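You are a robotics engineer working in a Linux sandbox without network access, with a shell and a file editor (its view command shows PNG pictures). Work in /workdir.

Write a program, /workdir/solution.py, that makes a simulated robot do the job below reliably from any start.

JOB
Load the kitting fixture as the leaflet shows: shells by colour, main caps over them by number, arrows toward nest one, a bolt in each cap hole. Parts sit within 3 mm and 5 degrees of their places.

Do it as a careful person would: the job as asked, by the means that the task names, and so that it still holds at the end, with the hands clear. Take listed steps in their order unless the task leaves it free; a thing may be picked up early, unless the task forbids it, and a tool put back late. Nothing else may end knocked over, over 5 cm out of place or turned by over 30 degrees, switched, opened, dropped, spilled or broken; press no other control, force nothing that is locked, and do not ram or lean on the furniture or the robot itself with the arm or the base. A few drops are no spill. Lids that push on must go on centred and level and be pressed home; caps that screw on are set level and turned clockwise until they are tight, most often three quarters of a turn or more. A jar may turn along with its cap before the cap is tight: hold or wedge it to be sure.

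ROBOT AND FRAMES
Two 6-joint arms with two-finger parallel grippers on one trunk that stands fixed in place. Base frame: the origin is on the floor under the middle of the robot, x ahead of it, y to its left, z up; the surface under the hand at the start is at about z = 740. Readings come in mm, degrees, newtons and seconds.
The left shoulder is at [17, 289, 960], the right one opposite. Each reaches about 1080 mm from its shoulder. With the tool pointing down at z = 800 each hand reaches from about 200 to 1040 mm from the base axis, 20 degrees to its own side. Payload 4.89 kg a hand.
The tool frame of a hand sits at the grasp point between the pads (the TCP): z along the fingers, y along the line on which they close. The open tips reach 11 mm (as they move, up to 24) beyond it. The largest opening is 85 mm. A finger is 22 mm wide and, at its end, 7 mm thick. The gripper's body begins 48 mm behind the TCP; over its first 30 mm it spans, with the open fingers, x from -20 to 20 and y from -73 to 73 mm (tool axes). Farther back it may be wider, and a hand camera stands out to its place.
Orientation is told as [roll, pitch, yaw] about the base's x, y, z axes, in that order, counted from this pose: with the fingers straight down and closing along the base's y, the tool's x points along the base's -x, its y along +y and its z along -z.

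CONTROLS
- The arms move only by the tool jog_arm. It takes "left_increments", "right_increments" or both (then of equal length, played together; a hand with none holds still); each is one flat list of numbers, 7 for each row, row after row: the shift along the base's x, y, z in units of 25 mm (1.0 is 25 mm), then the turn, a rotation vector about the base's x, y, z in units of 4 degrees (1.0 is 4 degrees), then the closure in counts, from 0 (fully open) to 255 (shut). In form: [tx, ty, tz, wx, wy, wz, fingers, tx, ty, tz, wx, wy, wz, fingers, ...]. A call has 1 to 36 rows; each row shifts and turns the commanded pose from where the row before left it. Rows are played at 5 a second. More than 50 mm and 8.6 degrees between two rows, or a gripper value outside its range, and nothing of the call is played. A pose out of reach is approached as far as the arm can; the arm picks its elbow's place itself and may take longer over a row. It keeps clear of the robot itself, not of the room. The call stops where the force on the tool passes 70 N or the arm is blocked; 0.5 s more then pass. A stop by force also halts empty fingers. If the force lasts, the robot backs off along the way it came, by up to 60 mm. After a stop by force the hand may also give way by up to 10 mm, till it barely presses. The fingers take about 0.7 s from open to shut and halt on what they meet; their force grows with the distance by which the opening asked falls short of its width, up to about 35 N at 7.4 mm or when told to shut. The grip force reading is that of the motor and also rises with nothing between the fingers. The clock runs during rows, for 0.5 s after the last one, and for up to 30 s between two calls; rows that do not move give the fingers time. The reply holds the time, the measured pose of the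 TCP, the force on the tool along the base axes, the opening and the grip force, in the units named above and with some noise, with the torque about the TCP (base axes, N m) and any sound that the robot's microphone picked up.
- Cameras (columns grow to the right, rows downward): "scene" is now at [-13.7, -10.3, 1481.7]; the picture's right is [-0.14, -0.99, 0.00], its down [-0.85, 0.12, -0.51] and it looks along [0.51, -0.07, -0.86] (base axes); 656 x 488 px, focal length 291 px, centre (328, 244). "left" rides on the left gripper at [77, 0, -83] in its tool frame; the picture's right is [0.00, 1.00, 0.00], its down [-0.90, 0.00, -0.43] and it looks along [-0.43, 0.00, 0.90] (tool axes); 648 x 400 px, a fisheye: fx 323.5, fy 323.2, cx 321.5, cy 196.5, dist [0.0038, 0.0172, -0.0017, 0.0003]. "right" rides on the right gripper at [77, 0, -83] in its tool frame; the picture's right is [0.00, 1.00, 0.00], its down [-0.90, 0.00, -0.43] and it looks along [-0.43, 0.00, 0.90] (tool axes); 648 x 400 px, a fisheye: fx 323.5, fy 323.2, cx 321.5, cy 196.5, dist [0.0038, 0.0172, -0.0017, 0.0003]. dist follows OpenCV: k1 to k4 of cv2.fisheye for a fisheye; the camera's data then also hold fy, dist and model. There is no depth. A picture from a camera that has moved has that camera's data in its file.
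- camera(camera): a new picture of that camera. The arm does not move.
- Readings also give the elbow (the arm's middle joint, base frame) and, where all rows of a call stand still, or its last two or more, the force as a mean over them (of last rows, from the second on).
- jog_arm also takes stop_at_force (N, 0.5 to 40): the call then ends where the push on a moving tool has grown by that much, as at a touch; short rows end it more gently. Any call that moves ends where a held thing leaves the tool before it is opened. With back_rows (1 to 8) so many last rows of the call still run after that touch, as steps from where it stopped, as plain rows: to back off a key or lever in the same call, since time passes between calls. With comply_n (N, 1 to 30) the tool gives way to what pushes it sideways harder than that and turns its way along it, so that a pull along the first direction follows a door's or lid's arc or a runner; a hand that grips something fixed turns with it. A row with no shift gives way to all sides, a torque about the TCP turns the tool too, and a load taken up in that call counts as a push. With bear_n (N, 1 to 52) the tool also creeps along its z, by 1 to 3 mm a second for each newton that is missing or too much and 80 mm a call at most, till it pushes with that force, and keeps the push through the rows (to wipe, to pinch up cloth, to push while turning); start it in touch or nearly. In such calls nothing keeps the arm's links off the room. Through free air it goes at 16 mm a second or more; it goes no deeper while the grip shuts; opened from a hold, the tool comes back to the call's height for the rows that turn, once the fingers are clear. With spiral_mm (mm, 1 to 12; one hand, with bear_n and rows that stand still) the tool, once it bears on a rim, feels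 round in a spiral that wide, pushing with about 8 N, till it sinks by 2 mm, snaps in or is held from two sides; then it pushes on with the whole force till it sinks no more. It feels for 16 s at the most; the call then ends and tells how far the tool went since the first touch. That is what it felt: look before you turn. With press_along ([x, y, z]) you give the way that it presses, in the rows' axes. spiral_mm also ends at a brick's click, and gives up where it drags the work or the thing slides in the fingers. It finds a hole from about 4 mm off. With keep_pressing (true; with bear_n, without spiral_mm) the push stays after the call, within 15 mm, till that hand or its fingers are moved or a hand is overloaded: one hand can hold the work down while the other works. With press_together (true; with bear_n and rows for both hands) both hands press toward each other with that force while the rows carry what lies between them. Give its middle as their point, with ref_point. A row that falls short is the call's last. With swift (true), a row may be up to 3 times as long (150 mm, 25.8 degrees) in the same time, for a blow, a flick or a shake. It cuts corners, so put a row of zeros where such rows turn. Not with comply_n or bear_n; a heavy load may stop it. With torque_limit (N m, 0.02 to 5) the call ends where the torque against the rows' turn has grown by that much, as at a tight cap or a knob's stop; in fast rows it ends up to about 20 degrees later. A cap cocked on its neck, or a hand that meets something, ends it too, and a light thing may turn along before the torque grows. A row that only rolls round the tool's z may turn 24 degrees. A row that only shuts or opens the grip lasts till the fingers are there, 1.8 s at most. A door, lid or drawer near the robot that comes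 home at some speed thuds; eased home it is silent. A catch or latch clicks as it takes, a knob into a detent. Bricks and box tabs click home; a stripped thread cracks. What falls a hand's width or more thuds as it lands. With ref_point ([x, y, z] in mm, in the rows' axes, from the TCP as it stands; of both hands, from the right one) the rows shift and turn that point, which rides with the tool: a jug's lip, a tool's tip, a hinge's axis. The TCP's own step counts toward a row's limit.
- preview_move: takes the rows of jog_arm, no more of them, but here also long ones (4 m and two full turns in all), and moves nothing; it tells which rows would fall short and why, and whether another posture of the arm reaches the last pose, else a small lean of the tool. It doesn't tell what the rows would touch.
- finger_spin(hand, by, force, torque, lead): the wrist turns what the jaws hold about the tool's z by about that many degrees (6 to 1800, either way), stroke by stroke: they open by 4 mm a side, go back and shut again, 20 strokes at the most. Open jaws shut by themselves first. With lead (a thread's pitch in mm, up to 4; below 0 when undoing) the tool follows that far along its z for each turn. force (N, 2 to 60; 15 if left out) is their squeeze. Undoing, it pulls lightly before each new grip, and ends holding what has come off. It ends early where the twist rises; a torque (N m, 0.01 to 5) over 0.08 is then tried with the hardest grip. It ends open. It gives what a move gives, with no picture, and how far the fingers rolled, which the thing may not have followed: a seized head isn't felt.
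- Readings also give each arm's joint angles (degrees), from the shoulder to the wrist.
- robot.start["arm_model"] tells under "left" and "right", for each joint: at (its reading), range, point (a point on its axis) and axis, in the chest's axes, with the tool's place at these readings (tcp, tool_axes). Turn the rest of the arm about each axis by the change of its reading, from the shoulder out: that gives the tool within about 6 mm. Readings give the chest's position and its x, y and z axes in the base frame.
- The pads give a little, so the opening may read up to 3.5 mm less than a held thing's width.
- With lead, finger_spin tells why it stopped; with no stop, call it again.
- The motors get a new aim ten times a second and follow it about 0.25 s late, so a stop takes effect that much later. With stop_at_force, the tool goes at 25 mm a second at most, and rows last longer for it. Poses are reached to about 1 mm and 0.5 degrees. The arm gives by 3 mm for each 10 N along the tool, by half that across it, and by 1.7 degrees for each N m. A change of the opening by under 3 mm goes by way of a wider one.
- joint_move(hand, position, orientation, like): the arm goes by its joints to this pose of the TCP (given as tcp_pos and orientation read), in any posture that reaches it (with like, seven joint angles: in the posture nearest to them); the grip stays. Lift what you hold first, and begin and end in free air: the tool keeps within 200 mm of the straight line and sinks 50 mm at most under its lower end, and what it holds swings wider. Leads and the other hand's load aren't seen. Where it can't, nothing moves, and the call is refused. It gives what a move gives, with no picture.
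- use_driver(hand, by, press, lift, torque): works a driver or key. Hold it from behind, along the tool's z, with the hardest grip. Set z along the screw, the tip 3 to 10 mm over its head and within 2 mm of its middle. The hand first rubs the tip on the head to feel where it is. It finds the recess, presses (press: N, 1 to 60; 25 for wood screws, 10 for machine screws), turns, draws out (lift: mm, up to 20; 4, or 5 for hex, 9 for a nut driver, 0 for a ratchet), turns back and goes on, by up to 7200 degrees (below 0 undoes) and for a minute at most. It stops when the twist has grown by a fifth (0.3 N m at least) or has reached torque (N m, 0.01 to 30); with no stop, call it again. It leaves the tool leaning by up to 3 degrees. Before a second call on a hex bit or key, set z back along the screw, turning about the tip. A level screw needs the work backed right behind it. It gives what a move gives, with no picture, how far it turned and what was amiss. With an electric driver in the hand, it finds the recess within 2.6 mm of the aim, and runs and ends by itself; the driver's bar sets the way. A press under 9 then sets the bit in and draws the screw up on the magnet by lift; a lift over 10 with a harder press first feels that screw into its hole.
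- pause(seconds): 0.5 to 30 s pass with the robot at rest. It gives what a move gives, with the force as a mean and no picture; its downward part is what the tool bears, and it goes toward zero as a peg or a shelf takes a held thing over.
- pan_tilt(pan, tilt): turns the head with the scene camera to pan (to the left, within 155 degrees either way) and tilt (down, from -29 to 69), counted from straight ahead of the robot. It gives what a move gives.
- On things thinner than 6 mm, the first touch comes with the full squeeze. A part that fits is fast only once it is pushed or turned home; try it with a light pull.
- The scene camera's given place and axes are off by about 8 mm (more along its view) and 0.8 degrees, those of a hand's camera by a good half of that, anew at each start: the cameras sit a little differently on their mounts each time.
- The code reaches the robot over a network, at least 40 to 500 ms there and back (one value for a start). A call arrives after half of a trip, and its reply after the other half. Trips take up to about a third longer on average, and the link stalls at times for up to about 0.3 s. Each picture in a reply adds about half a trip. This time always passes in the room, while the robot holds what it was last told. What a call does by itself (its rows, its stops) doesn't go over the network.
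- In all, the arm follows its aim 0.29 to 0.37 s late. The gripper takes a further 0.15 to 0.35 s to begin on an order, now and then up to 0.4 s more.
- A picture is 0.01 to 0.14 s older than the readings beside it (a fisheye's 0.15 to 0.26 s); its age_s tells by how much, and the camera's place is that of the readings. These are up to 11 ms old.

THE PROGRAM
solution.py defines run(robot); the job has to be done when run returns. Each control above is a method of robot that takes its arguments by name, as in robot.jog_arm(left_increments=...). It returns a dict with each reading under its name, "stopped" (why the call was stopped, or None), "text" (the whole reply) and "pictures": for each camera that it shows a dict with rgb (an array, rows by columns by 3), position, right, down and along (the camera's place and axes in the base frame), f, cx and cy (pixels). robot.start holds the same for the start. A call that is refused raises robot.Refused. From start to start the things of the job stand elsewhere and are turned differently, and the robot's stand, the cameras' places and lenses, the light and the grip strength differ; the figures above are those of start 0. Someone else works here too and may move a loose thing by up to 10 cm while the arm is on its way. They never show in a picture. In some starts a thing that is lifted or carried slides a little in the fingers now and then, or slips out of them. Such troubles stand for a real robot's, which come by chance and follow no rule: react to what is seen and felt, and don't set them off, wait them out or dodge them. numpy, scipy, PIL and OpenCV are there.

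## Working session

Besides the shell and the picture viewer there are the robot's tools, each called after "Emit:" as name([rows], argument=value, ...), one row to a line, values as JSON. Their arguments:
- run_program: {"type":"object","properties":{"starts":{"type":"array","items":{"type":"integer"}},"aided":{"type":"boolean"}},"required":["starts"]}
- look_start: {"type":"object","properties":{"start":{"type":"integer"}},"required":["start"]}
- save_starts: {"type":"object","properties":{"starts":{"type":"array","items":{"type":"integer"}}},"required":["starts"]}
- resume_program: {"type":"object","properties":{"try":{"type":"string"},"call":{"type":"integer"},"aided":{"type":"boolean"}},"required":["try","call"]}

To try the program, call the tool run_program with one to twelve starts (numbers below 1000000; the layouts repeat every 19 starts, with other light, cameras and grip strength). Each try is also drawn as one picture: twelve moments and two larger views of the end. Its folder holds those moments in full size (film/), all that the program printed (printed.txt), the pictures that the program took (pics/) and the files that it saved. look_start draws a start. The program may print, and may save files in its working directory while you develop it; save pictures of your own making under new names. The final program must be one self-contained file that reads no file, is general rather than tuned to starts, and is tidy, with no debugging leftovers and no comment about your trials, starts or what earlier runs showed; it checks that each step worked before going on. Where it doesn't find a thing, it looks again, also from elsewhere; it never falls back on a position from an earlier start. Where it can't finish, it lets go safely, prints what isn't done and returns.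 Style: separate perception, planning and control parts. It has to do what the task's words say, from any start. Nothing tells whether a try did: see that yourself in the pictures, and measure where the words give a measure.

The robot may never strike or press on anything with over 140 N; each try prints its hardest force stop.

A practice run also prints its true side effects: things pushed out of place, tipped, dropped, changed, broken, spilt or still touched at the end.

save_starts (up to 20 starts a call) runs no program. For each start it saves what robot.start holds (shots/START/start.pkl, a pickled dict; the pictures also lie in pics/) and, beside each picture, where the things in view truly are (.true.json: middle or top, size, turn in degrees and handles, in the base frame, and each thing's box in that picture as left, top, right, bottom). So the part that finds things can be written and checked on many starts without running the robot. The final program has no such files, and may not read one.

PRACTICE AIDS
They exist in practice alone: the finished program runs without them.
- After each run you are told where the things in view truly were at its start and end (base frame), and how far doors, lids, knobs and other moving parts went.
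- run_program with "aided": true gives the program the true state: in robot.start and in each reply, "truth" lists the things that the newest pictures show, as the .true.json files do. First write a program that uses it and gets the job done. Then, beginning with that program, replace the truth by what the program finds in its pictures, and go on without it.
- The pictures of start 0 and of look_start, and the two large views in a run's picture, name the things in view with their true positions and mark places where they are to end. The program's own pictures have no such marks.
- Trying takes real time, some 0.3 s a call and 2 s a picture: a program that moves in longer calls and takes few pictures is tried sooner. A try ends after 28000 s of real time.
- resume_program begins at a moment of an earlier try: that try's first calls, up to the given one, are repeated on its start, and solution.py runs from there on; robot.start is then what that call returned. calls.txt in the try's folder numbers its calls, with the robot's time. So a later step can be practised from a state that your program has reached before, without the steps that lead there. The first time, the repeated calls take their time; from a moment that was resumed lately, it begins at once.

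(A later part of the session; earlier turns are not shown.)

```bash
cd /workdir; cat src/p6_job.py
```

```text
# ======================================================================================
# The job
# ======================================================================================

# Views as (azimuth, slant, distance); those for calibration with a place along the row of patches.
CALIBRATION_VIEWS = [(150, (0, 25, 220)), (150, (-80, 30, 190)), (50, (-130, 15, 210)), (50, (-60, 5, 130)),
                     (-40, (0, 20, 400)), (-130, (20, 45, 190)), (-130, (75, 25, 170))]
WIDE_VIEWS = [(0, 15, 340), (-80, 30, 320), (80, 30, 320)]
CLOSE_VIEWS = [(0, 25, 200), (-100, 30, 200), (100, 30, 200), (180, 20, 200)]
# Where to try next, beside the measured place, when a part does not go in.
PROBES = [(0, 0, 0), (0, 0, 0), (1.5, 0, 0), (-1.5, 0, 0), (0, 1.5, 0), (0, -1.5, 0)]


def middle_of(part, pose=None):
    return apply(part.pose if pose is None else pose, part.shape.middle)


class Job:
    # How often a part is worked on at the most; it is sought a few times more, so that its place is known.
    HANDLINGS, SEARCHES = 20, 26

    def __init__(self, robot):
        self.rig, self.world = Rig(robot), World()
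        self.planner = Planner(self.world, [hand.arm for hand in self.rig.hands.values()])
        self.hand = self.rig.hands["left"]
        self.failed_picks = []
        self.in_hand = self.held = self.misreading = None

    # ---- getting about

    def path_to(self, hand, pose, opening=FULLY_OPEN):
        return self.planner.path(hand.arm, hand.tool, pose, (int(hand.opening), int(opening)))

    def park(self, hand):
        if apart(hand.tool, hand.arm.parked)[0] > 10:
            path = self.path_to(hand, hand.arm.parked)
            hand.follow(path or [shifted(hand.tool, 100 * Z), hand.arm.parked])

    def use(self, arm):
        """Work with this arm from now on; the other one gets out of its way."""
        if arm is not self.hand.arm:
            self.park(self.hand)
            self.hand = self.rig.hands[arm.side]

    def travel(self, pose, opening=FULLY_OPEN):
        """Take the empty hand to a pose; False if the arm cannot."""
        path = self.path_to(self.hand, pose, opening)
        if path is None or not self.hand.can_follow(path):
            return False
        self.hand.opening = opening
        self.hand.follow(path)
        return True

    def look(self):
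        """A picture from the working hand. It tells how a held part sits in the fingers now; parts that
        are plainly not where they were count as lost."""
        view = self.rig.picture(self.hand.side)
        if self.in_hand:
            seen = find_in_hand(view, self.world, self.in_hand, self.hand.tool, self.held @ self.misreading)
            if seen.is_likely:
                self.held = inverse(self.hand.tool) @ seen.pose @ inverse(self.misreading)
            view.grippers.append((self.in_hand.shape, self.hand.tool @ self.held, ANY))
        prepare([view], self.world)
        for part in [] if self.lost_parts() else self.world.parts:
            if part.pose is not None and np.linalg.norm(middle_of(part) - view.pose[:3, 3]) < 380:
                seen = Sighting([view], part.shape, part.pose)
                if seen.area > 500 and seen.shown > 0.6 and seen.suits < 0.35:
                    part.lose()
        return view

    def look_at(self, target, wishes, enough=None, arms=None):
        """Pictures of a point from the wished sides, as far as the hands can get there."""
        views = []
        for arm in arms or sorted(self.planner.arms, key=lambda arm: arm is not self.hand.arm):
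            for wish in wishes:
                pose = self.planner.viewpoint(arm, np.asarray(target, float), *wish)
                if pose is not None and len(views) < (enough or len(wishes)):
                    self.use(arm)
                    if self.travel(pose):
                        views.append(self.look())
            if len(views) >= min(2, enough or len(wishes)):
                break
        return views

    # ---- learning the station

    def clear_the_view(self):
        for hand in self.rig.hands.values():
            high = max(hand.tool[2, 3], 1060)
            over_park = frame((*hand.arm.parked[:2, 3], high), FINGERS_DOWN)
            hand.follow([shifted(hand.tool, (high - hand.tool[2, 3]) * Z), over_park, hand.arm.parked])

    def locate_station(self):
        pan, tilt = self.rig.readings["head pan, tilt"]
        for aside, up in ((0, 0), (0, 10), (20, 0), (-20, 0)):
            if aside or up:
                self.rig.turn_head(pan + aside, tilt - up)
            view = self.rig.picture("scene")
            if find_station(view, self.world):
                self.world.set_bench(find_bench([view], self.world))
                return view
        raise GiveUp("the fixture, the bolt rack and the leaflet were not all found")

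    def calibrate_cameras(self):
        """Look at the fixture's patches from many sides with each hand."""
        world, views = self.world, []
        for aside in (0, 40):
            for arm, (along, wish) in product(self.planner.arms[::-1], CALIBRATION_VIEWS):
                target = apply(world.fixture, (-80, arm.sign * (along + aside), PLATE_TOP))
                views += self.look_at(target, [wish], arms=[arm])
            pose, share = calibrate(views, world)
            balance_on_labels(views, pose)
            world.fixed["fixture"] = (world.fixed["fixture"][0], pose, None)
            prepare(views, world)
            world.colours = read_colours(views, pose)
            if share > 0.75 and None not in world.colours:
                world.fixed["fixture"] = (fixture_shape(world.colours), pose, None)
                world.digits = read_digits(views, pose)
                return
        raise GiveUp("the fixture's patches could not be made out")

    def survey(self, azimuth=0):
        """Pictures from high up that together show the work area."""
        views, distance = [], 400
        places = [(60, 470), (-140, 420), (-150, 130), (40, 0), (-150, -130), (-60, -380)]
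        for x, y in places if self.hand.side == "left" else places[::-1]:
            arms = sorted(self.planner.arms, key=lambda arm: -arm.sign * (y + 1))
            views += self.look_at(apply(self.world.fixture, (x, y, 0)), [(azimuth, 20, distance)], arms=arms)
        return views

    def find_parts(self, scene):
        world, views = self.world, self.survey()
        for name in ("rack", "leaflet"):
            refine_fixed(views, world, name)
        world.set_bench(find_bench([scene, *views], world))
        cap, bolt = cap_shape(), bolt_shape()
        world.parts = [Part(SHELL, shell_shape(colour), colour) for colour in world.colours]
        world.parts += [Part(CAP, cap) for _ in NEST_Y] + [Part(BOLT, bolt) for _ in RACK_HOLES]
        for part, hole in zip(world.of_kind(BOLT), world.rack_holes()):
            part.pose = settled(part, hole)
        for azimuth in (70, -70, None):
            for part in world.parts:
                if part.pose is None:
                    seen = find_upright(views, world, part)
                    part.pose = settled(part, seen.pose) if seen else None
            if azimuth is None or all(part.pose is not None for part in world.parts):
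                break
            views = self.survey(azimuth)
        for part in world.parts:
            if part.pose is None:
                part.lose(world.fixture[:3, 3])
                self.find(part)

    def number_caps(self):
        """Read each cap from close by, again from other sides until the numbers are clear."""
        caps = self.world.of_kind(CAP)
        scores, views, unclear = np.zeros((5, 5)), [[] for _ in caps], range(5)
        for first in range(3):
            for i in unclear:
                if caps[i].pose is None:
                    self.find(caps[i])
                wishes = [(azimuth, 15, 170) for azimuth in np.roll((0, -90, 90), first)]
                views[i] = views[i][-1:] + self.look_at(middle_of(caps[i]), wishes, enough=1)
                if self.confirm(caps[i], views[i], (4, 4, 0.5, 0.5, 0.5, 5)):
                    caps[i].pose, scores[i] = read_cap(views[i], self.world, caps[i].pose)
            numbers = linear_sum_assignment(-scores)[1]
            unclear = [i for i in range(5) if scores[i].argmax() != numbers[i] or scores[i].max() < 0.6]
            if not unclear:
                break
        if len(unclear) > 1:
            raise GiveUp("the caps' numbers could not be read")
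        for cap, number in zip(caps, numbers):
            cap.label = int(number) + 1

    # ---- keeping track of the parts

    def lost_parts(self):
        return [part for part in self.world.parts
                if part.pose is None and part is not self.in_hand and part.attempts < self.SEARCHES]

    def confirm(self, part, views, spread):
        """Update a part's pose from pictures; if it is not about where it was, it is lost.

        A seated part is measured from its seat, so that small errors cannot pile up.
        """
        if part.pose is not None and views:
            free = (1, 1, 0, 0, 0, 1) if part.lies_flat else np.ones(6)
            seat = self.world.seat_taken_by(part)
            seen = track(views, self.world, part, part.pose if seat is None else seat, np.multiply(spread, free))
            if seen.is_good:
                part.pose = settled(part, seen.pose)
                return True
            part.lose()
        return False

    def find(self, part):
        """Search for a lost part: first round where it was, then all over the bench."""
        centre, aside = np.array([*part.last_seen[:2], BENCH_Z + 25]), (-35, 0, 0, 35)[part.attempts % 4]
        wide, close = (np.add(wishes, (aside, 0, 0)) for wishes in (WIDE_VIEWS, CLOSE_VIEWS))
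        searches = [(lambda: self.look_at(centre, wide), 260), (lambda: self.look_at(centre, close), 150),
                    (lambda: self.survey(aside), 2000), (lambda: self.survey(70) + self.survey(-70), 2000)]
        for pictures, within in searches:
            seen = find_fallen(pictures(), self.world, part, centre, within)
            if seen:
                near = middle_of(part, seen.pose)
                views = self.look_at(near, close, enough=3)
                seen = find_fallen(views, self.world, part, near, 60)
            if seen:
                part.pose = settled(part, seen.pose)
                self.check_number(part, views)
                self.check_neighbours(part, views)
                return
        part.attempts += 8
        raise Setback("it was not found")

    def check_neighbours(self, part, views):
        """A part that has fallen may have knocked those round it."""
        for other in self.world.parts:
            if other is not part and other.pose is not None and np.linalg.norm(middle_of(other) - middle_of(part)) < 130:
                prepare(views, self.world, other)
                seen = Sighting(views, other.shape, other.pose)
                if seen.area > 1000 and seen.shown > 0.4:
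                    self.confirm(other, views, (1, 1, 0.3, 1.5, 1.5, 1.5))

    def check_number(self, part, views):
        """Turn a cap's pose by its arrow, and trade numbers with another cap if its labels clearly say so."""
        if part.kind is CAP:
            part.pose, scores = read_cap(views, self.world, part.pose)
            number = int(scores.argmax()) + 1
            if part.label and scores.max() > max(0.75, scores[part.label - 1] + 0.15):
                other = next(cap for cap in self.world.of_kind(CAP) if cap.label == number)
                other.label, part.label = part.label, number

    # ---- picking up

    def choose_transfer(self, part):
        """The cheapest way to take a part to its seat, or a step nearer, that the arm can follow."""
        tools = {side: hand.tool for side, hand in self.rig.hands.items()}
        for options in self.planner.transfers(part, tools, self.hand.arm):
            refused = []
            for plan, release in islice((option for option in options if not self.has_failed(option[0].pick)), 400):
                place = release.tool(inverse(plan.grasp))
                if len(refused) < 8 and not any(arm is plan.arm and max(*apart(pick, plan.pick), *apart(end, place)) < 12
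                                                for arm, pick, end in refused):
                    self.use(plan.arm)
                    there = self.path_to(self.hand, self.over(part, plan, 45), plan.opening)
                    onward = self.planner.path(plan.arm, plan.pick, shifted(place, 70 * Z), (int(plan.width),))
                    if there and onward and self.hand.can_follow([*there, plan.pick]) \
                            and self.hand.can_follow([*there, *onward, place]):
                        return plan
                    refused.append((plan.arm, plan.pick, place))
        return None

    def has_failed(self, pick):
        return any(distance < 12 and angle < 20 for distance, angle in (apart(pick, old) for old in self.failed_picks))

    @staticmethod
    def over(part, plan, room):
        """The pose on the way down to a pick at which the finger tips are `room` over the part."""
        closing = plan.pick[:3, 1]
        depth = apply(part.pose, part.shape.corners)[:, 2].max() - apply(plan.pick, hand_points(plan.opening))[:, 2].min()
        return shifted(plan.pick, unit(Z - closing[2] * closing) * (min(depth, 70) + room))

    def pick_up(self, part):
        """Go over a part, see exactly where it is, and close the fingers on it."""
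        plan = self.choose_transfer(part)
        if plan is None:
            part.lose()
            part.attempts += 2
            raise Setback("no way to grip it was found")
        hand = self.hand
        if not self.travel(self.over(part, plan, 45), plan.opening):
            raise Setback("the arm cannot get over it")
        view = self.look()
        if not self.confirm(part, [view], (3, 3, 0.7, 2, 2, 5)):
            raise Setback("it is not where it was")
        before = part.pose
        self.check_number(part, [view])
        if apart(before, part.pose)[1] > 90:
            raise Setback("its arrow points the other way")
        plan.aim_at(part)
        hand.settle_at(self.over(part, plan, 6), 1)
        if hand.feel_to(plan.pick, 10) > 4:
            part.lose()
            self.failed_picks.append(plan.pick)
            raise Setback("the fingers met something on the way down")
        view = self.look()
        if not self.confirm(part, [view], (2, 2, 0.3, 1, 1, 3)):
            raise Setback("it is no longer between the fingers")
        self.misreading = frame()
        if part.kind is not BOLT:
            self.misreading = inverse(part.pose) @ fit_in_hand(view, part.shape, hand.tool, part.pose, part.pose)
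        plan.aim_at(part)
        error = inverse(hand.tool) @ plan.pick
        if np.linalg.norm(error[:3, 3]) > 5:
            raise Setback("it has moved")
        if not hand.close_on(plan.width):
            part.lose()
            raise Setback("the fingers did not get hold of it")
        self.held = nudge(np.r_[error[:3, 3] * (1, 0, 1), turn_of(error[:3, :3]) * Y]) @ inverse(plan.grasp)
        self.in_hand = part
        part.lose()

    # ---- putting down

    def carrying_path(self, part, end):
        """The way for the held part; it is low, unless a lost part may lie in it."""
        hand, load = self.hand, apply(self.held, part.shape.solid[::4])
        return self.planner.path(hand.arm, hand.tool, end, (int(hand.gap),), load, 74 if self.lost_parts() else 14)

    def choose_release(self, part):
        """Where to put the held part, and the path to a pose just over that."""
        hand = self.hand
        for options in self.planner.releases_of_held(part, hand.arm, hand.tool, self.held, hand.held_width):
            for release in islice(options, 0, 24, 2):
                path = self.carrying_path(part, release.tool(self.held, release.entry))
                if path and hand.can_follow([*path, release.tool(self.held)]):
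                    return release, path[:-1]
        raise Setback("no place to put it down can be reached")

    def carry(self, part):
        """Carry the part to just over its place, checking the hold before the last stretch and at the end."""
        hand = self.hand
        release, path = self.choose_release(part)
        far = [i for i, pose in enumerate(path) if np.linalg.norm(pose[:2, 3] - path[-1][:2, 3]) > 150]
        hand.follow(path[:max(far, default=0) + 1], 25)
        self.look()
        for _ in range(3):
            release, path = self.choose_release(part)
            hand.follow(path, 25)
            view = self.look()
            wanted = release.tool(self.held)
            if np.linalg.norm(wanted[:2, 3] - hand.tool[:2, 3]) < 8 and apart(wanted, hand.tool)[1] < 8:
                break
        if part.kind is BOLT:
            self.aim_at_hole(release, view)
        return release

    def aim_at_hole(self, release, view):
        """Measure the cap under a bolt once more, in the picture that shows the bolt over it."""
        for cap in self.world.of_kind(CAP):
            if self.world.is_seated(cap) and apart(cap.pose, release.seat)[0] < HOLE_X + 5:
                seen = track([view], self.world, cap, cap.pose, (0.7, 0.7, 0.1, 0.2, 0.2, 0.5))
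                if seen.is_good:
                    mouth = apply(inverse(cap.pose) @ release.seat, HOLE_TOP * Z)
                    release.seat = shifted(release.seat, (apply(seen.pose, mouth) - apply(cap.pose, mouth)) * (1, 1, 0))

    def insert(self, part, release, aside):
        """Lower the held part into its place; True if it is deep enough to be let go."""
        hand, home = self.hand, shifted(release.tool(self.held, -1), aside)
        hand.settle_at(shifted(release.tool(self.held, release.entry), aside))
        short = hand.feel_to(home, part.kind.push)
        if short > release.slack and part.kind is not BOLT and self.world.is_over_fixture(release.seat[:3, 3]):
            hand.feel_for_hole(-Z)
            short = hand.feel_to(home, part.kind.push)
        return short < release.slack

    def put_down(self, part):
        """Bring the held part home, let go, and see where it is."""
        for aside in PROBES:
            release = self.carry(part)
            if self.insert(part, release, aside):
                break
        else:
            part.attempts += 2
            raise Blocked("it does not go into its place")
        self.hand.set_fingers(release.opening)
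        self.in_hand, part.pose = None, release.seat
        self.back_off()
        if not (self.confirm(part, [self.look()], (2, 2, 0.3, 3, 3, 3)) and sits_at(part, release.seat)):
            part.lose(middle_of(part, release.seat))

    def back_off(self):
        rise = min(70, BENCH_Z + 220 - self.hand.tool[2, 3])
        if rise > 0:
            self.hand.follow([shifted(self.hand.tool, rise * Z)], 25)

    def let_go_safely(self):
        """Take what the hand still holds to a free spot, lower it until it touches, and open."""
        hand, part = self.hand, self.in_hand
        if hand.held_width:
            here = middle_of(part, hand.tool @ self.held)
            for spot in self.planner.free_spots(part, here):
                path = self.carrying_path(part, shifted(hand.tool, (spot - here) * (1, 1, 0)))
                if path and hand.can_follow(path):
                    hand.follow(path, 25)
                    break
            fall = self.world.terrain().clearance(hand.tool @ self.held, part.shape.corners, 0)
            hand.feel_to(shifted(hand.tool, -(fall + 3) * Z), 6)
            hand.set_fingers(min(hand.gap + 15, FULLY_OPEN))

    def recover(self):
        """After a setback, end with an empty hand that is clear of everything."""
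        for step in (self.let_go_safely, self.note_drop, self.back_off):
            with suppress(Setback):
                step()

    def note_drop(self):
        if self.in_hand:
            self.in_hand.lose(middle_of(self.in_hand, self.hand.tool @ self.held))
            self.in_hand = None
        elif self.hand.opening == 0:
            self.hand.set_fingers(min(self.hand.gap + 15, FULLY_OPEN))

    # ---- the order of the work

    def next_part(self):
        """A lost part, else the topmost that lies askew on the fixture, else the next in the leaflet's order."""
        world = self.world
        if self.lost_parts():
            return self.lost_parts()[0]
        waiting = [part for part in world.parts
                   if part.pose is not None and not world.is_seated(part) and part.attempts < self.HANDLINGS]
        askew = [part for part in waiting if world.is_over_fixture(middle_of(part))]
        if askew:
            return max(askew, key=lambda part: middle_of(part)[2])
        due = [part for part in waiting if world.vacant(world.ready_seats(part), part)]
        return min(due, default=None, key=lambda part: (
            (SHELL, CAP, BOLT).index(part.kind), not part.attempts, -part.label if part.kind is CAP else 0))

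    def inspect(self):
        """Look at each nest, and measure anew what can be seen in it."""
        for index in range(len(NEST_Y)):
            target = apply(self.world.nest(index), 55 * Z)
            views = self.look_at(target, [(azimuth, 30, 210) for azimuth in (40, -40, 0)], enough=1)
            parts = self.world.in_nest(index)
            capped = any(part.kind is CAP for part in parts)
            for part in parts:
                if not (capped and part.kind is SHELL):
                    self.confirm(part, views, (1, 1, 0.3, 1.5, 1.5, 1.5))

    def work_on(self, part):
        part.attempts += 1
        try:
            if part.pose is None:
                self.find(part)
            else:
                self.pick_up(part)
                self.put_down(part)
        except Setback as setback:
            print(f"{part}: {setback}")
            self.recover()
            if isinstance(setback, Blocked):
                self.inspect()

    def load(self):
        """Work until a last look at the nests leaves nothing to do."""
        while self.next_part():
            while part := self.next_part():
                self.work_on(part)
            self.inspect()

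    def report(self):
        undone = [str(part) for part in self.world.parts if not self.world.is_seated(part)]
        if undone or not self.world.parts:
            print("Not in place:", ", ".join(undone) or "any part")
        else:
            print("The fixture is loaded.")

    def run(self):
        try:
            self.clear_the_view()
            scene = self.locate_station()
            self.calibrate_cameras()
            self.find_parts(scene)
            self.number_caps()
            self.load()
        except (GiveUp, Setback) as reason:
            print(f"Stopped: {reason}")
            self.recover()
        with suppress(Setback):
            self.park(self.hand)
        self.report()


def run(robot):
    Job(robot).run()
```

```bash
cd /workdir; cat dev/harness.py dev/drop.py dev/ev.sh dev/rec.py dev/build.py; for n in 12 14 15 17 18 19; do echo == $n; ls -la runs/015_start$n | head -20; tail -3 runs/015_start$n/log.txt; done
```

```text
# ---- development harness: logs everything to log.txt and rec.pkl
import pickle as _pk, time as _tm, traceback as _tb
np.set_printoptions(precision=1,suppress=True,linewidth=200)
_G=globals(); _LOG=[None]; _REC=[None]; _JOB=[None]; _VID=[0]; _TRUTH=[None]; _DEPTH=[0]
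def _log(*a):
    j=_JOB[0]; _LOG[0].write('%6.1f '%(j.rig.readings['clock'] if j else 0)+' '.join(str(x) for x in a)+'\n'); _LOG[0].flush()
def _rec(*x): _pk.dump(x,_REC[0]); _REC[0].flush()
def _p6(T): return np.r_[T[:3,3],turn_of(T[:3,:3])]
def _tl(T): return np.r_[T[:3,3],lean_of(T),heading(-T[:3,0])]
def _kind(p): return {SHELL:'shell',CAP:'cap',BOLT:'bolt'}[p.kind]
def _state(w): return dict(parts=[(_kind(p),p.label,p.pose) for p in w.parts],fixed={k:v[1] for k,v in w.fixed.items()},colours=w.colours,digits=w.digits,bench=getattr(w,'_b',None),cams={k:(c.mount,c.white,c.shift) for k,c in _JOB[0].rig.cameras.items()})
def _err(part,T):
    tr=_TRUTH[0]
    if not tr: return ''
    m=apply(T,part.shape.middle); c=[t for t in tr if _kind(part) in t['name']]
    if not c: return ''
    t=min(c,key=lambda t:np.linalg.norm(m-t['centre'])); d=m-t['centre']
    return 'TRUE d=%s yaw=%s tilt=%s'%(d,t['yaw'],t['tilt']) if np.linalg.norm(d)<25 else ''
class _Robot:
    def __init__(s,r): s.r=r; s.start=r.start; s.Refused=r.Refused; s.n=0
    def __getattr__(s,name):
        def f(**k):
            x=getattr(s.r,name)(**k); s.n+=1
            if name=='camera': _TRUTH[0]=x.get('truth'); s.pic=x['pictures'][k['camera']]
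            if (x.get('stopped') and 'as was asked' not in x['stopped']) or x.get('heard') or any('out of reach' in q for q in x):
                h=_JOB[0].hand.side; _log('   !call',s.n,name,(x.get('stopped') or '')[:80].replace('the force on the tool changed by as much as was ask','touch'),x.get('heard'),[q for q in x if 'out of' in q],x.get(h+'_tcp_pos'),'F',x.get(h+'_wrist_force'),'gap',x.get(h+'_finger_gap'))
            if name=='preview_move' and 'fall short' in x['text']: _log('   preview:',x['text'][:230].replace('\n',' '))
            return x
        return f
def _wrap(owner,name,after):
    f=owner[name] if isinstance(owner,dict) else getattr(owner,name)
    def g(*a,**k):
        t=_tm.process_time(); r=f(*a,**k); after(r,_tm.process_time()-t,*a,**k); return r
    if isinstance(owner,dict): owner[name]=g
    else: setattr(owner,name,g)
def _pic(v,t,rig,name):
    v.id=_VID[0]; _VID[0]+=1; p=dict(rig.robot.pic); p['rgb']=cv2.imencode('.png',np.asarray(p['rgb']))[1].tobytes()
    j=_JOB[0]
    _rec('view',v.id,name,p,[(h.gap,h.tool) for h in rig.hands.values()],_TRUTH[0],_state(j.world),rig.robot.n,(j.world.parts.index(j.in_hand),j.held) if j.in_hand else None)
_wrap(Rig,'picture',_pic)
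_wrap(World,'set_bench',lambda r,t,w,c:setattr(w,'_b',c))
def _sg(s): return 'None' if s is None else '%s s%.2f a%.2f e%.2f n%d'%(_p6(s.pose),s.suits,s.adds,s.traced,s.area)
def _seen(name):
    def after(r,t,views,world,part,*a):
        vs=views if isinstance(views,list) else [views]; x=''
        if name=='find_in_hand': x='slide %s'%_p6(inverse(a[0])@r.pose@inverse(a[1]))
        if name=='track': x='d %s'%np.r_[apply(r.pose,part.shape.middle)-apply(a[0],part.shape.middle),turn_of(r.pose[:3,:3]@a[0][:3,:3].T)]
        _log('  ',name,part,[v.id for v in vs],_sg(r),x,_err(part,r.pose) if r else '','%.1fs'%t)
        _rec('call',name,[v.id for v in vs],_state(world),world.parts.index(part),a,r and r.pose,r and (r.suits,r.adds,r.area))
    _wrap(_G,name,after)
for _n in ('track','find_in_hand','find_upright','find_fallen'): _seen(_n)
_wrap(_G,'calibrate',lambda r,t,v,w:_log('calibrate',len(v),_p6(r[0]),'share %.2f'%r[1],[np.r_[c.mount,c.shift].round(2).tolist() for c in list(_JOB[0].rig.cameras.values())[:2]],'%.1fs'%t))
_wrap(_G,'refine_fixed',lambda r,t,v,w,n:_log('fixed',n,_p6(inverse(w.fixture)@w.fixed[n][1])))
_wrap(_G,'find_bench',lambda r,t,v,w:_log('bench',(r[[0,2]]-w.fixture[:2,3]).ravel()))
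_wrap(_G,'read_cap',lambda r,t,v,w,p:_log('   read_cap',[x.id for x in v],'flip' if apart(p,r[0])[1]>90 else '',r[1].round(2).tolist()))
_wrap(Job,'choose_transfer',lambda r,t,j,p:_log('transfer',p,'call',j.rig.robot.n,r and (r.arm.side,str(_tl(r.pick)),int(r.width),int(r.opening)),'%.1fs'%t))
_wrap(Job,'choose_release',lambda r,t,j,p:_log('   release',_p6(inverse(j.world.fixture)@r[0].seat),'tool',_tl(r[0].tool(j.held)),'fall %.1f'%r[0].fall,'n',len(r[1]),'%.1fs'%t))
_wrap(Hand,'feel_to',lambda r,t,h,p,f:_log('   feel',h.tool[:3,3]-p[:3,3],'F',h.rig.readings[h.side+'_wrist_force']))
_wrap(Hand,'settle_at',lambda r,t,h,p,*a:_log('   settle',h.tool[:3,3]-p[:3,3]))
_wrap(Hand,'close_on',lambda r,t,h,w:_log('   close',w,h.gap,'misreading',_p6(_JOB[0].misreading),h.rig.readings[h.side+'_grasp_force'],'call',h.rig.robot.n))
_lose=Part.lose
def _l(s,near=None):
    c=_tb.extract_stack()[-2].name; _lose(s,near)
    if c!='pick_up' or _JOB[0].in_hand is not s: _log('   LOST',s,'in',c,s.last_seen)
Part.lose=_l
_print=print
def print(*a): _log('PRINT',*a); _print(*a)
def _begin(robot):
    _LOG[0]=open('log.txt','w'); _REC[0]=open('rec.pkl','wb'); _JOB[0]=Job(_Robot(robot)); return _JOB[0]
def _end(j):
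    _rec('end',_state(j.world)); _print('clock',j.rig.readings['clock'],'calls',j.rig.robot.n,'pics',_VID[0],'cpu',round(_tm.process_time()))
def run(robot):
    j=_begin(robot)
    try: j.run()
    except Exception: _log(_tb.format_exc()); _print(_tb.format_exc()[-700:])
    _end(j)
# ---- development harness: lets parts fall on purpose
_P={'shell':.4,'cap':.5,'bolt':.35}; _D=dict(left=None,seen=set(),rng=None)
def _plan_drop(r,t,j,p):
    if _D['rng'] is None: _D['rng']=np.random.default_rng(int(1e3*abs(j.rig.cameras['left'].mount[0]))+_SEED)
    g=_D['rng']
    if id(p) not in _D['seen']:
        _D['seen'].add(id(p)); n=len(in_steps(j.hand.tool,r[1],25))+3
        if g.random()<_P[_kind(p)]: _D['left']=int(g.integers(2,n) if g.random()<.65 else g.integers(max(2,n-7),n))
_SEED=0
_wrap(Job,'choose_release',_plan_drop)
_play=Hand.play
def _pl(s,rows,**o):
    if not s.held_width or o: _D['left']=None
    n=_D['left']
    if n is not None and n>=len(rows): _D['left']-=len(rows)
    elif n is not None:
        _D['left']=None; j=_JOB[0]; w=s.held_width; s.held_width=None
        rows=rows+s.rest(4); c=(85-s.gap-9)*3
        k=max(0,n-30)
        if k: _play(s,rows[:k])
        _play(s,rows[k:n]+[r[:6]+[c] for r in rows[n:n+4]]+[[0]*6+[c]]*2)
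        _log('DROP',j.in_hand,apply(inverse(j.world.fixture),middle_of(j.in_hand,s.tool@j.held)))
        s.held_width=w; rows=s.rest(4)
    return _play(s,rows,**o)
Hand.play=_pl
#!/bin/bash
# events of a run
grep -h "PRINT\|LOST\|!call\|find_fallen\|Error\|DROP" "$@" | sed 's/jog_arm stopped in row/row/; s/the commanded pose.*None/ /; s/the held thing left the tool/LEFT/' | cut -c1-200
import sys,pickle; sys.path.insert(0,'/workdir/dev')
import numpy as np, cv2
from sol import *
import sol as S, vis
np.set_printoptions(precision=2,suppress=True,linewidth=200)
KIND={'shell':SHELL,'cap':CAP,'bolt':BOLT}
from functools import cache
@cache
def shape_of(kind,label): return shell_shape(label) if kind=='shell' else cap_shape() if kind=='cap' else bolt_shape()
@cache
def fixed_shape(k,cols): return fixture_shape(list(cols) if cols and None not in cols else [TINTED]*5) if k=='fixture' else rack_shape() if k=='rack' else leaflet_shape()
class Rec:
    def __init__(s,name):
        s.name=name; s.views={}; s.calls=[]; s.end=None
        f=open(f'/workdir/runs/{name}/rec.pkl','rb')
        while True:
            try: x=pickle.load(f)
            except Exception: break
            if x[0]=='view': s.views[x[1]]=x
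            elif x[0]=='call': s.calls.append(x)
            else: s.end=x[1]
        s.last=s.views[max(s.views)][6]
    def world(s,st):
        w=World(); w.colours,w.digits=st['colours'],st['digits']
        w.fixed={k:(fixed_shape(k,tuple(w.colours)),T,ANY if k=='leaflet' else None) for k,T in st['fixed'].items()}
        for k,l,T in st['parts']:
            p=Part(KIND[k],shape_of(k,l if k=='shell' else None),l); p.pose=T; w.parts.append(p)
        if st['bench'] is not None: w.set_bench(st['bench'])
        return w
    def view(s,i,st=None):
        _,_,name,p,gr,truth,st0,n,held=s.views[i]; p=dict(p); p['rgb']=cv2.imdecode(np.frombuffer(p['rgb'],np.uint8),1)
        c=Camera(); x=(st or s.last)['cams'][name]; c.mount,c.white=x[:2]; c.shift=x[2] if len(x)>2 else np.zeros(3)
        v=View(p,c,[(gripper_shape(3*round(g/3)),T,None) for g,T in gr]); v.id=i; v.truth=truth; v.state=st0; v.held=held; v.tool=gr[name=='right'][1]; v.call=n; v.gap=gr[name=='right'][0]
        return v
    def call(s,name,vid,k=0):
        c=[c for c in s.calls if c[1]==name and vid in c[2]][k]
        return s.unpack(c)
    def unpack(s,c):
        w=s.world(c[3]); return [s.view(i) for i in c[2]],w,w.parts[c[4]],c[5],c[6]
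def plain(v,scale=1): return vis.draw(v,[],None,scale)
if __name__=='__main__':
    r=Rec(sys.argv[1]); ids=[int(a) for a in sys.argv[2:]]
    vis.grid([plain(r.view(i)) for i in ids],3 if len(ids)>4 else 2,labels=ids)
import sys,glob
src=''.join(open(f).read() for f in sorted(glob.glob('/workdir/src/p*.py'))).rstrip()+'\n'
open('/workdir/dev/sol.py','w').write(src)
if len(sys.argv)>1:
    extra=''.join('\n\n'+open(f).read() for f in sys.argv[1:] if f!='final')
    open('/workdir/solution.py','w').write(src+extra)
== 12
total 10808
drwxr-xr-x  4 agent agent    4096 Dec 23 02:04 .
drwxr-xr-x 43 agent agent    4096 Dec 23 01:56 ..
-rw-r--r--  1 agent agent    1511 Jan  1  1970 calls.txt
drwxr-xr-x  2 agent agent    4096 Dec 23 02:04 film
-rw-r--r--  1 agent agent 1415023 Jan  1  1970 film.png
-rw-r--r--  1 agent agent    2898 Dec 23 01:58 log.txt
drwxr-xr-x  2 agent agent    4096 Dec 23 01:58 pics
-rw-r--r--  1 agent agent       0 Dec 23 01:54 printed.txt
-rw-r--r--  1 agent agent 9509709 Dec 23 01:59 rec.pkl
-rw-r--r--  1 agent agent  114524 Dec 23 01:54 solution.py
 140.8    track cap None [23] [ 602.5  460.   740.    -0.     0.  -103. ] s0.90 a0.60 e0.77 n16607 d [0.2 0.4 0.  0.  0.  0. ] TRUE d=[0.5 0.  0.4] yaw=-13.0 tilt=0 0.1s
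 140.8    read_cap [23] flip [0.72, 0.98, 0.8, 0.62, 0.57]
 140.8    preview: right hand would fall short: row 8 (row 8: the arm would meet the other arm; short by 20.0 mm and 0.0 degrees; no clear posture reaches the last pose from here; it does with the tool turned by [10.0, 11.0, 2.0] degrees about the b
== 14
total 11724
drwxr-xr-x  4 agent agent     4096 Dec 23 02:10 .
drwxr-xr-x 43 agent agent     4096 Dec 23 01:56 ..
-rw-r--r--  1 agent agent     1802 Jan  1  1970 calls.txt
drwxr-xr-x  2 agent agent     4096 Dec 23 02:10 film
-rw-r--r--  1 agent agent  1436006 Jan  1  1970 film.png
-rw-r--r--  1 agent agent     3712 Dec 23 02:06 log.txt
drwxr-xr-x  2 agent agent     4096 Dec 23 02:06 pics
-rw-r--r--  1 agent agent        0 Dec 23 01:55 printed.txt
-rw-r--r--  1 agent agent 10423165 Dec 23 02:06 rec.pkl
-rw-r--r--  1 agent agent   114524 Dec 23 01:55 solution.py
 246.1    feel [-1.1 -1.2 -1. ] F [0.1, -0.7, -0.3]
 246.1    track blue shell [27] [326.9  64.8 740.   -0.    0.  157.3] s0.91 a0.55 e0.82 n15267 d [ 0.5 -0.2  0.  -0.  -0.   0. ] TRUE d=[-0.1 -0.2  0.3] yaw=67.0 tilt=0 0.1s
 250.1    close 19 18.5 misreading [ 1.1  0.   1.9 -0.   0.7 -0. ] 23.3 call 92
== 15
total 17040
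drwxr-xr-x  4 agent agent     4096 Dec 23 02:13 .
drwxr-xr-x 43 agent agent     4096 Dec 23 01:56 ..
-rw-r--r--  1 agent agent     2807 Jan  1  1970 calls.txt
drwxr-xr-x  2 agent agent     4096 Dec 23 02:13 film
-rw-r--r--  1 agent agent  1428740 Jan  1  1970 film.png
-rw-r--r--  1 agent agent     6041 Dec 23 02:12 log.txt
drwxr-xr-x  2 agent agent     4096 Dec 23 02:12 pics
-rw-r--r--  1 agent agent       41 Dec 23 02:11 printed.txt
-rw-r--r--  1 agent agent 15869839 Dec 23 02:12 rec.pkl
-rw-r--r--  1 agent agent   114524 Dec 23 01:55 solution.py
 325.3    LOST red shell in note_drop [585.2  42.4 826.4]
 351.4    find_fallen red shell [34, 35, 36] [ 566.4   -5.   780.1  -12.7 -170.8    4.6] s1.00 a0.25 e0.71 n2987  TRUE d=[ 0.3 -0.5  0. ] yaw=83.0 tilt=169 2.2s
 383.5    find_fallen red shell [37, 38, 39] [ 566.3   -5.9  781.    -9.4 -161.9   -0. ] s1.00 a0.30 e0.64 n8045  TRUE d=[-1.7 -0.6  1.4] yaw=83.0 tilt=169 1.9s
== 17
total 18236
drwxr-xr-x  4 agent agent     4096 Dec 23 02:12 .
drwxr-xr-x 43 agent agent     4096 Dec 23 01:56 ..
-rw-r--r--  1 agent agent     3062 Jan  1  1970 calls.txt
drwxr-xr-x  2 agent agent     4096 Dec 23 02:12 film
-rw-r--r--  1 agent agent  1457621 Jan  1  1970 film.png
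-rw-r--r--  1 agent agent     6045 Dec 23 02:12 log.txt
drwxr-xr-x  2 agent agent     4096 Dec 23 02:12 pics
-rw-r--r--  1 agent agent       83 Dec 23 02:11 printed.txt
-rw-r--r--  1 agent agent 17061000 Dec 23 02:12 rec.pkl
-rw-r--r--  1 agent agent   114524 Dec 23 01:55 solution.py
 290.8    LOST red shell in note_drop [521.4  35.1 825.4]
 313.7    find_fallen red shell [38, 39, 40] [471.1   5.1 754.2  -0.3   0.7 147.8] s0.96 a0.51 e0.83 n7534  TRUE d=[0.1 0.2 0.4] yaw=58.0 tilt=0 2.7s
 344.5    find_fallen red shell [41, 42, 43] [471.2   5.7 754.4  -0.7  -0.2 147.5] s0.96 a0.55 e0.80 n18919  TRUE d=[0.  0.7 0.7] yaw=58.0 tilt=0 1.8s
== 18
total 28696
drwxr-xr-x  4 agent agent     4096 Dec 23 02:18 .
drwxr-xr-x 43 agent agent     4096 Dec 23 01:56 ..
-rw-r--r--  1 agent agent     5407 Jan  1  1970 calls.txt
drwxr-xr-x  2 agent agent     4096 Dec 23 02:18 film
-rw-r--r--  1 agent agent  1428656 Jan  1  1970 film.png
-rw-r--r--  1 agent agent    12821 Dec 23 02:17 log.txt
drwxr-xr-x  2 agent agent     4096 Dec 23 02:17 pics
-rw-r--r--  1 agent agent       82 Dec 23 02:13 printed.txt
-rw-r--r--  1 agent agent 27791259 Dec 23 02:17 rec.pkl
-rw-r--r--  1 agent agent   114524 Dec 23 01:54 solution.py
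 563.2    find_fallen red shell [64, 65, 66] [ 329.9 -102.1  748.3  -69.9  -61.9   65.7] s0.71 a0.32 e0.72 n2663  TRUE d=[-0.2  0.5  0. ] yaw=-161.0 tilt=90 1.9s
 591.1    find_fallen red shell [67, 68, 69] [ 329.4 -102.1  750.   -72.   -63.7   63.5] s0.88 a0.49 e0.75 n7140  TRUE d=[-0.7  0.6  1.1] yaw=-161.0 tilt=90 1.3s
 591.1    track yellow shell [67, 68, 69] [318.8   6.2 740.    0.   -0.  103.1] s0.96 a0.63 e0.81 n17531 d [ 0.2  0.4  0.   0.  -0.  -0.4]  0.2s
== 19
total 23684
drwxr-xr-x  4 agent agent     4096 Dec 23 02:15 .
drwxr-xr-x 43 agent agent     4096 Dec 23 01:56 ..
-rw-r--r--  1 agent agent     4488 Jan  1  1970 calls.txt
drwxr-xr-x  2 agent agent     4096 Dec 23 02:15 film
-rw-r--r--  1 agent agent  1435262 Jan  1  1970 film.png
-rw-r--r--  1 agent agent    10825 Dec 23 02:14 log.txt
drwxr-xr-x  2 agent agent     4096 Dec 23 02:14 pics
-rw-r--r--  1 agent agent       44 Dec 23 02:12 printed.txt
-rw-r--r--  1 agent agent 22654292 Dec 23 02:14 rec.pkl
-rw-r--r--  1 agent agent   114524 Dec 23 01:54 solution.py
 432.7    close 52 53.1 misreading [0.  0.  0.2 0.1 0.  0. ] 31.9 call 218
 432.7    release [-186.1  -52.5    9.5   80.9   46.7   46.7] tool [ 296.4 -150.6  763.3   45.3  -30. ] fall 4.9 n 64 6.1s
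 441.6    find_in_hand yellow shell [56] [ 327.6 -165.6  784.7   53.5 -160.9    4.4] s0.98 a0.60 e0.64 n5440 slide [-2.5  0.1  2.7 -0.1  0.1  0.3]  0.3s
```

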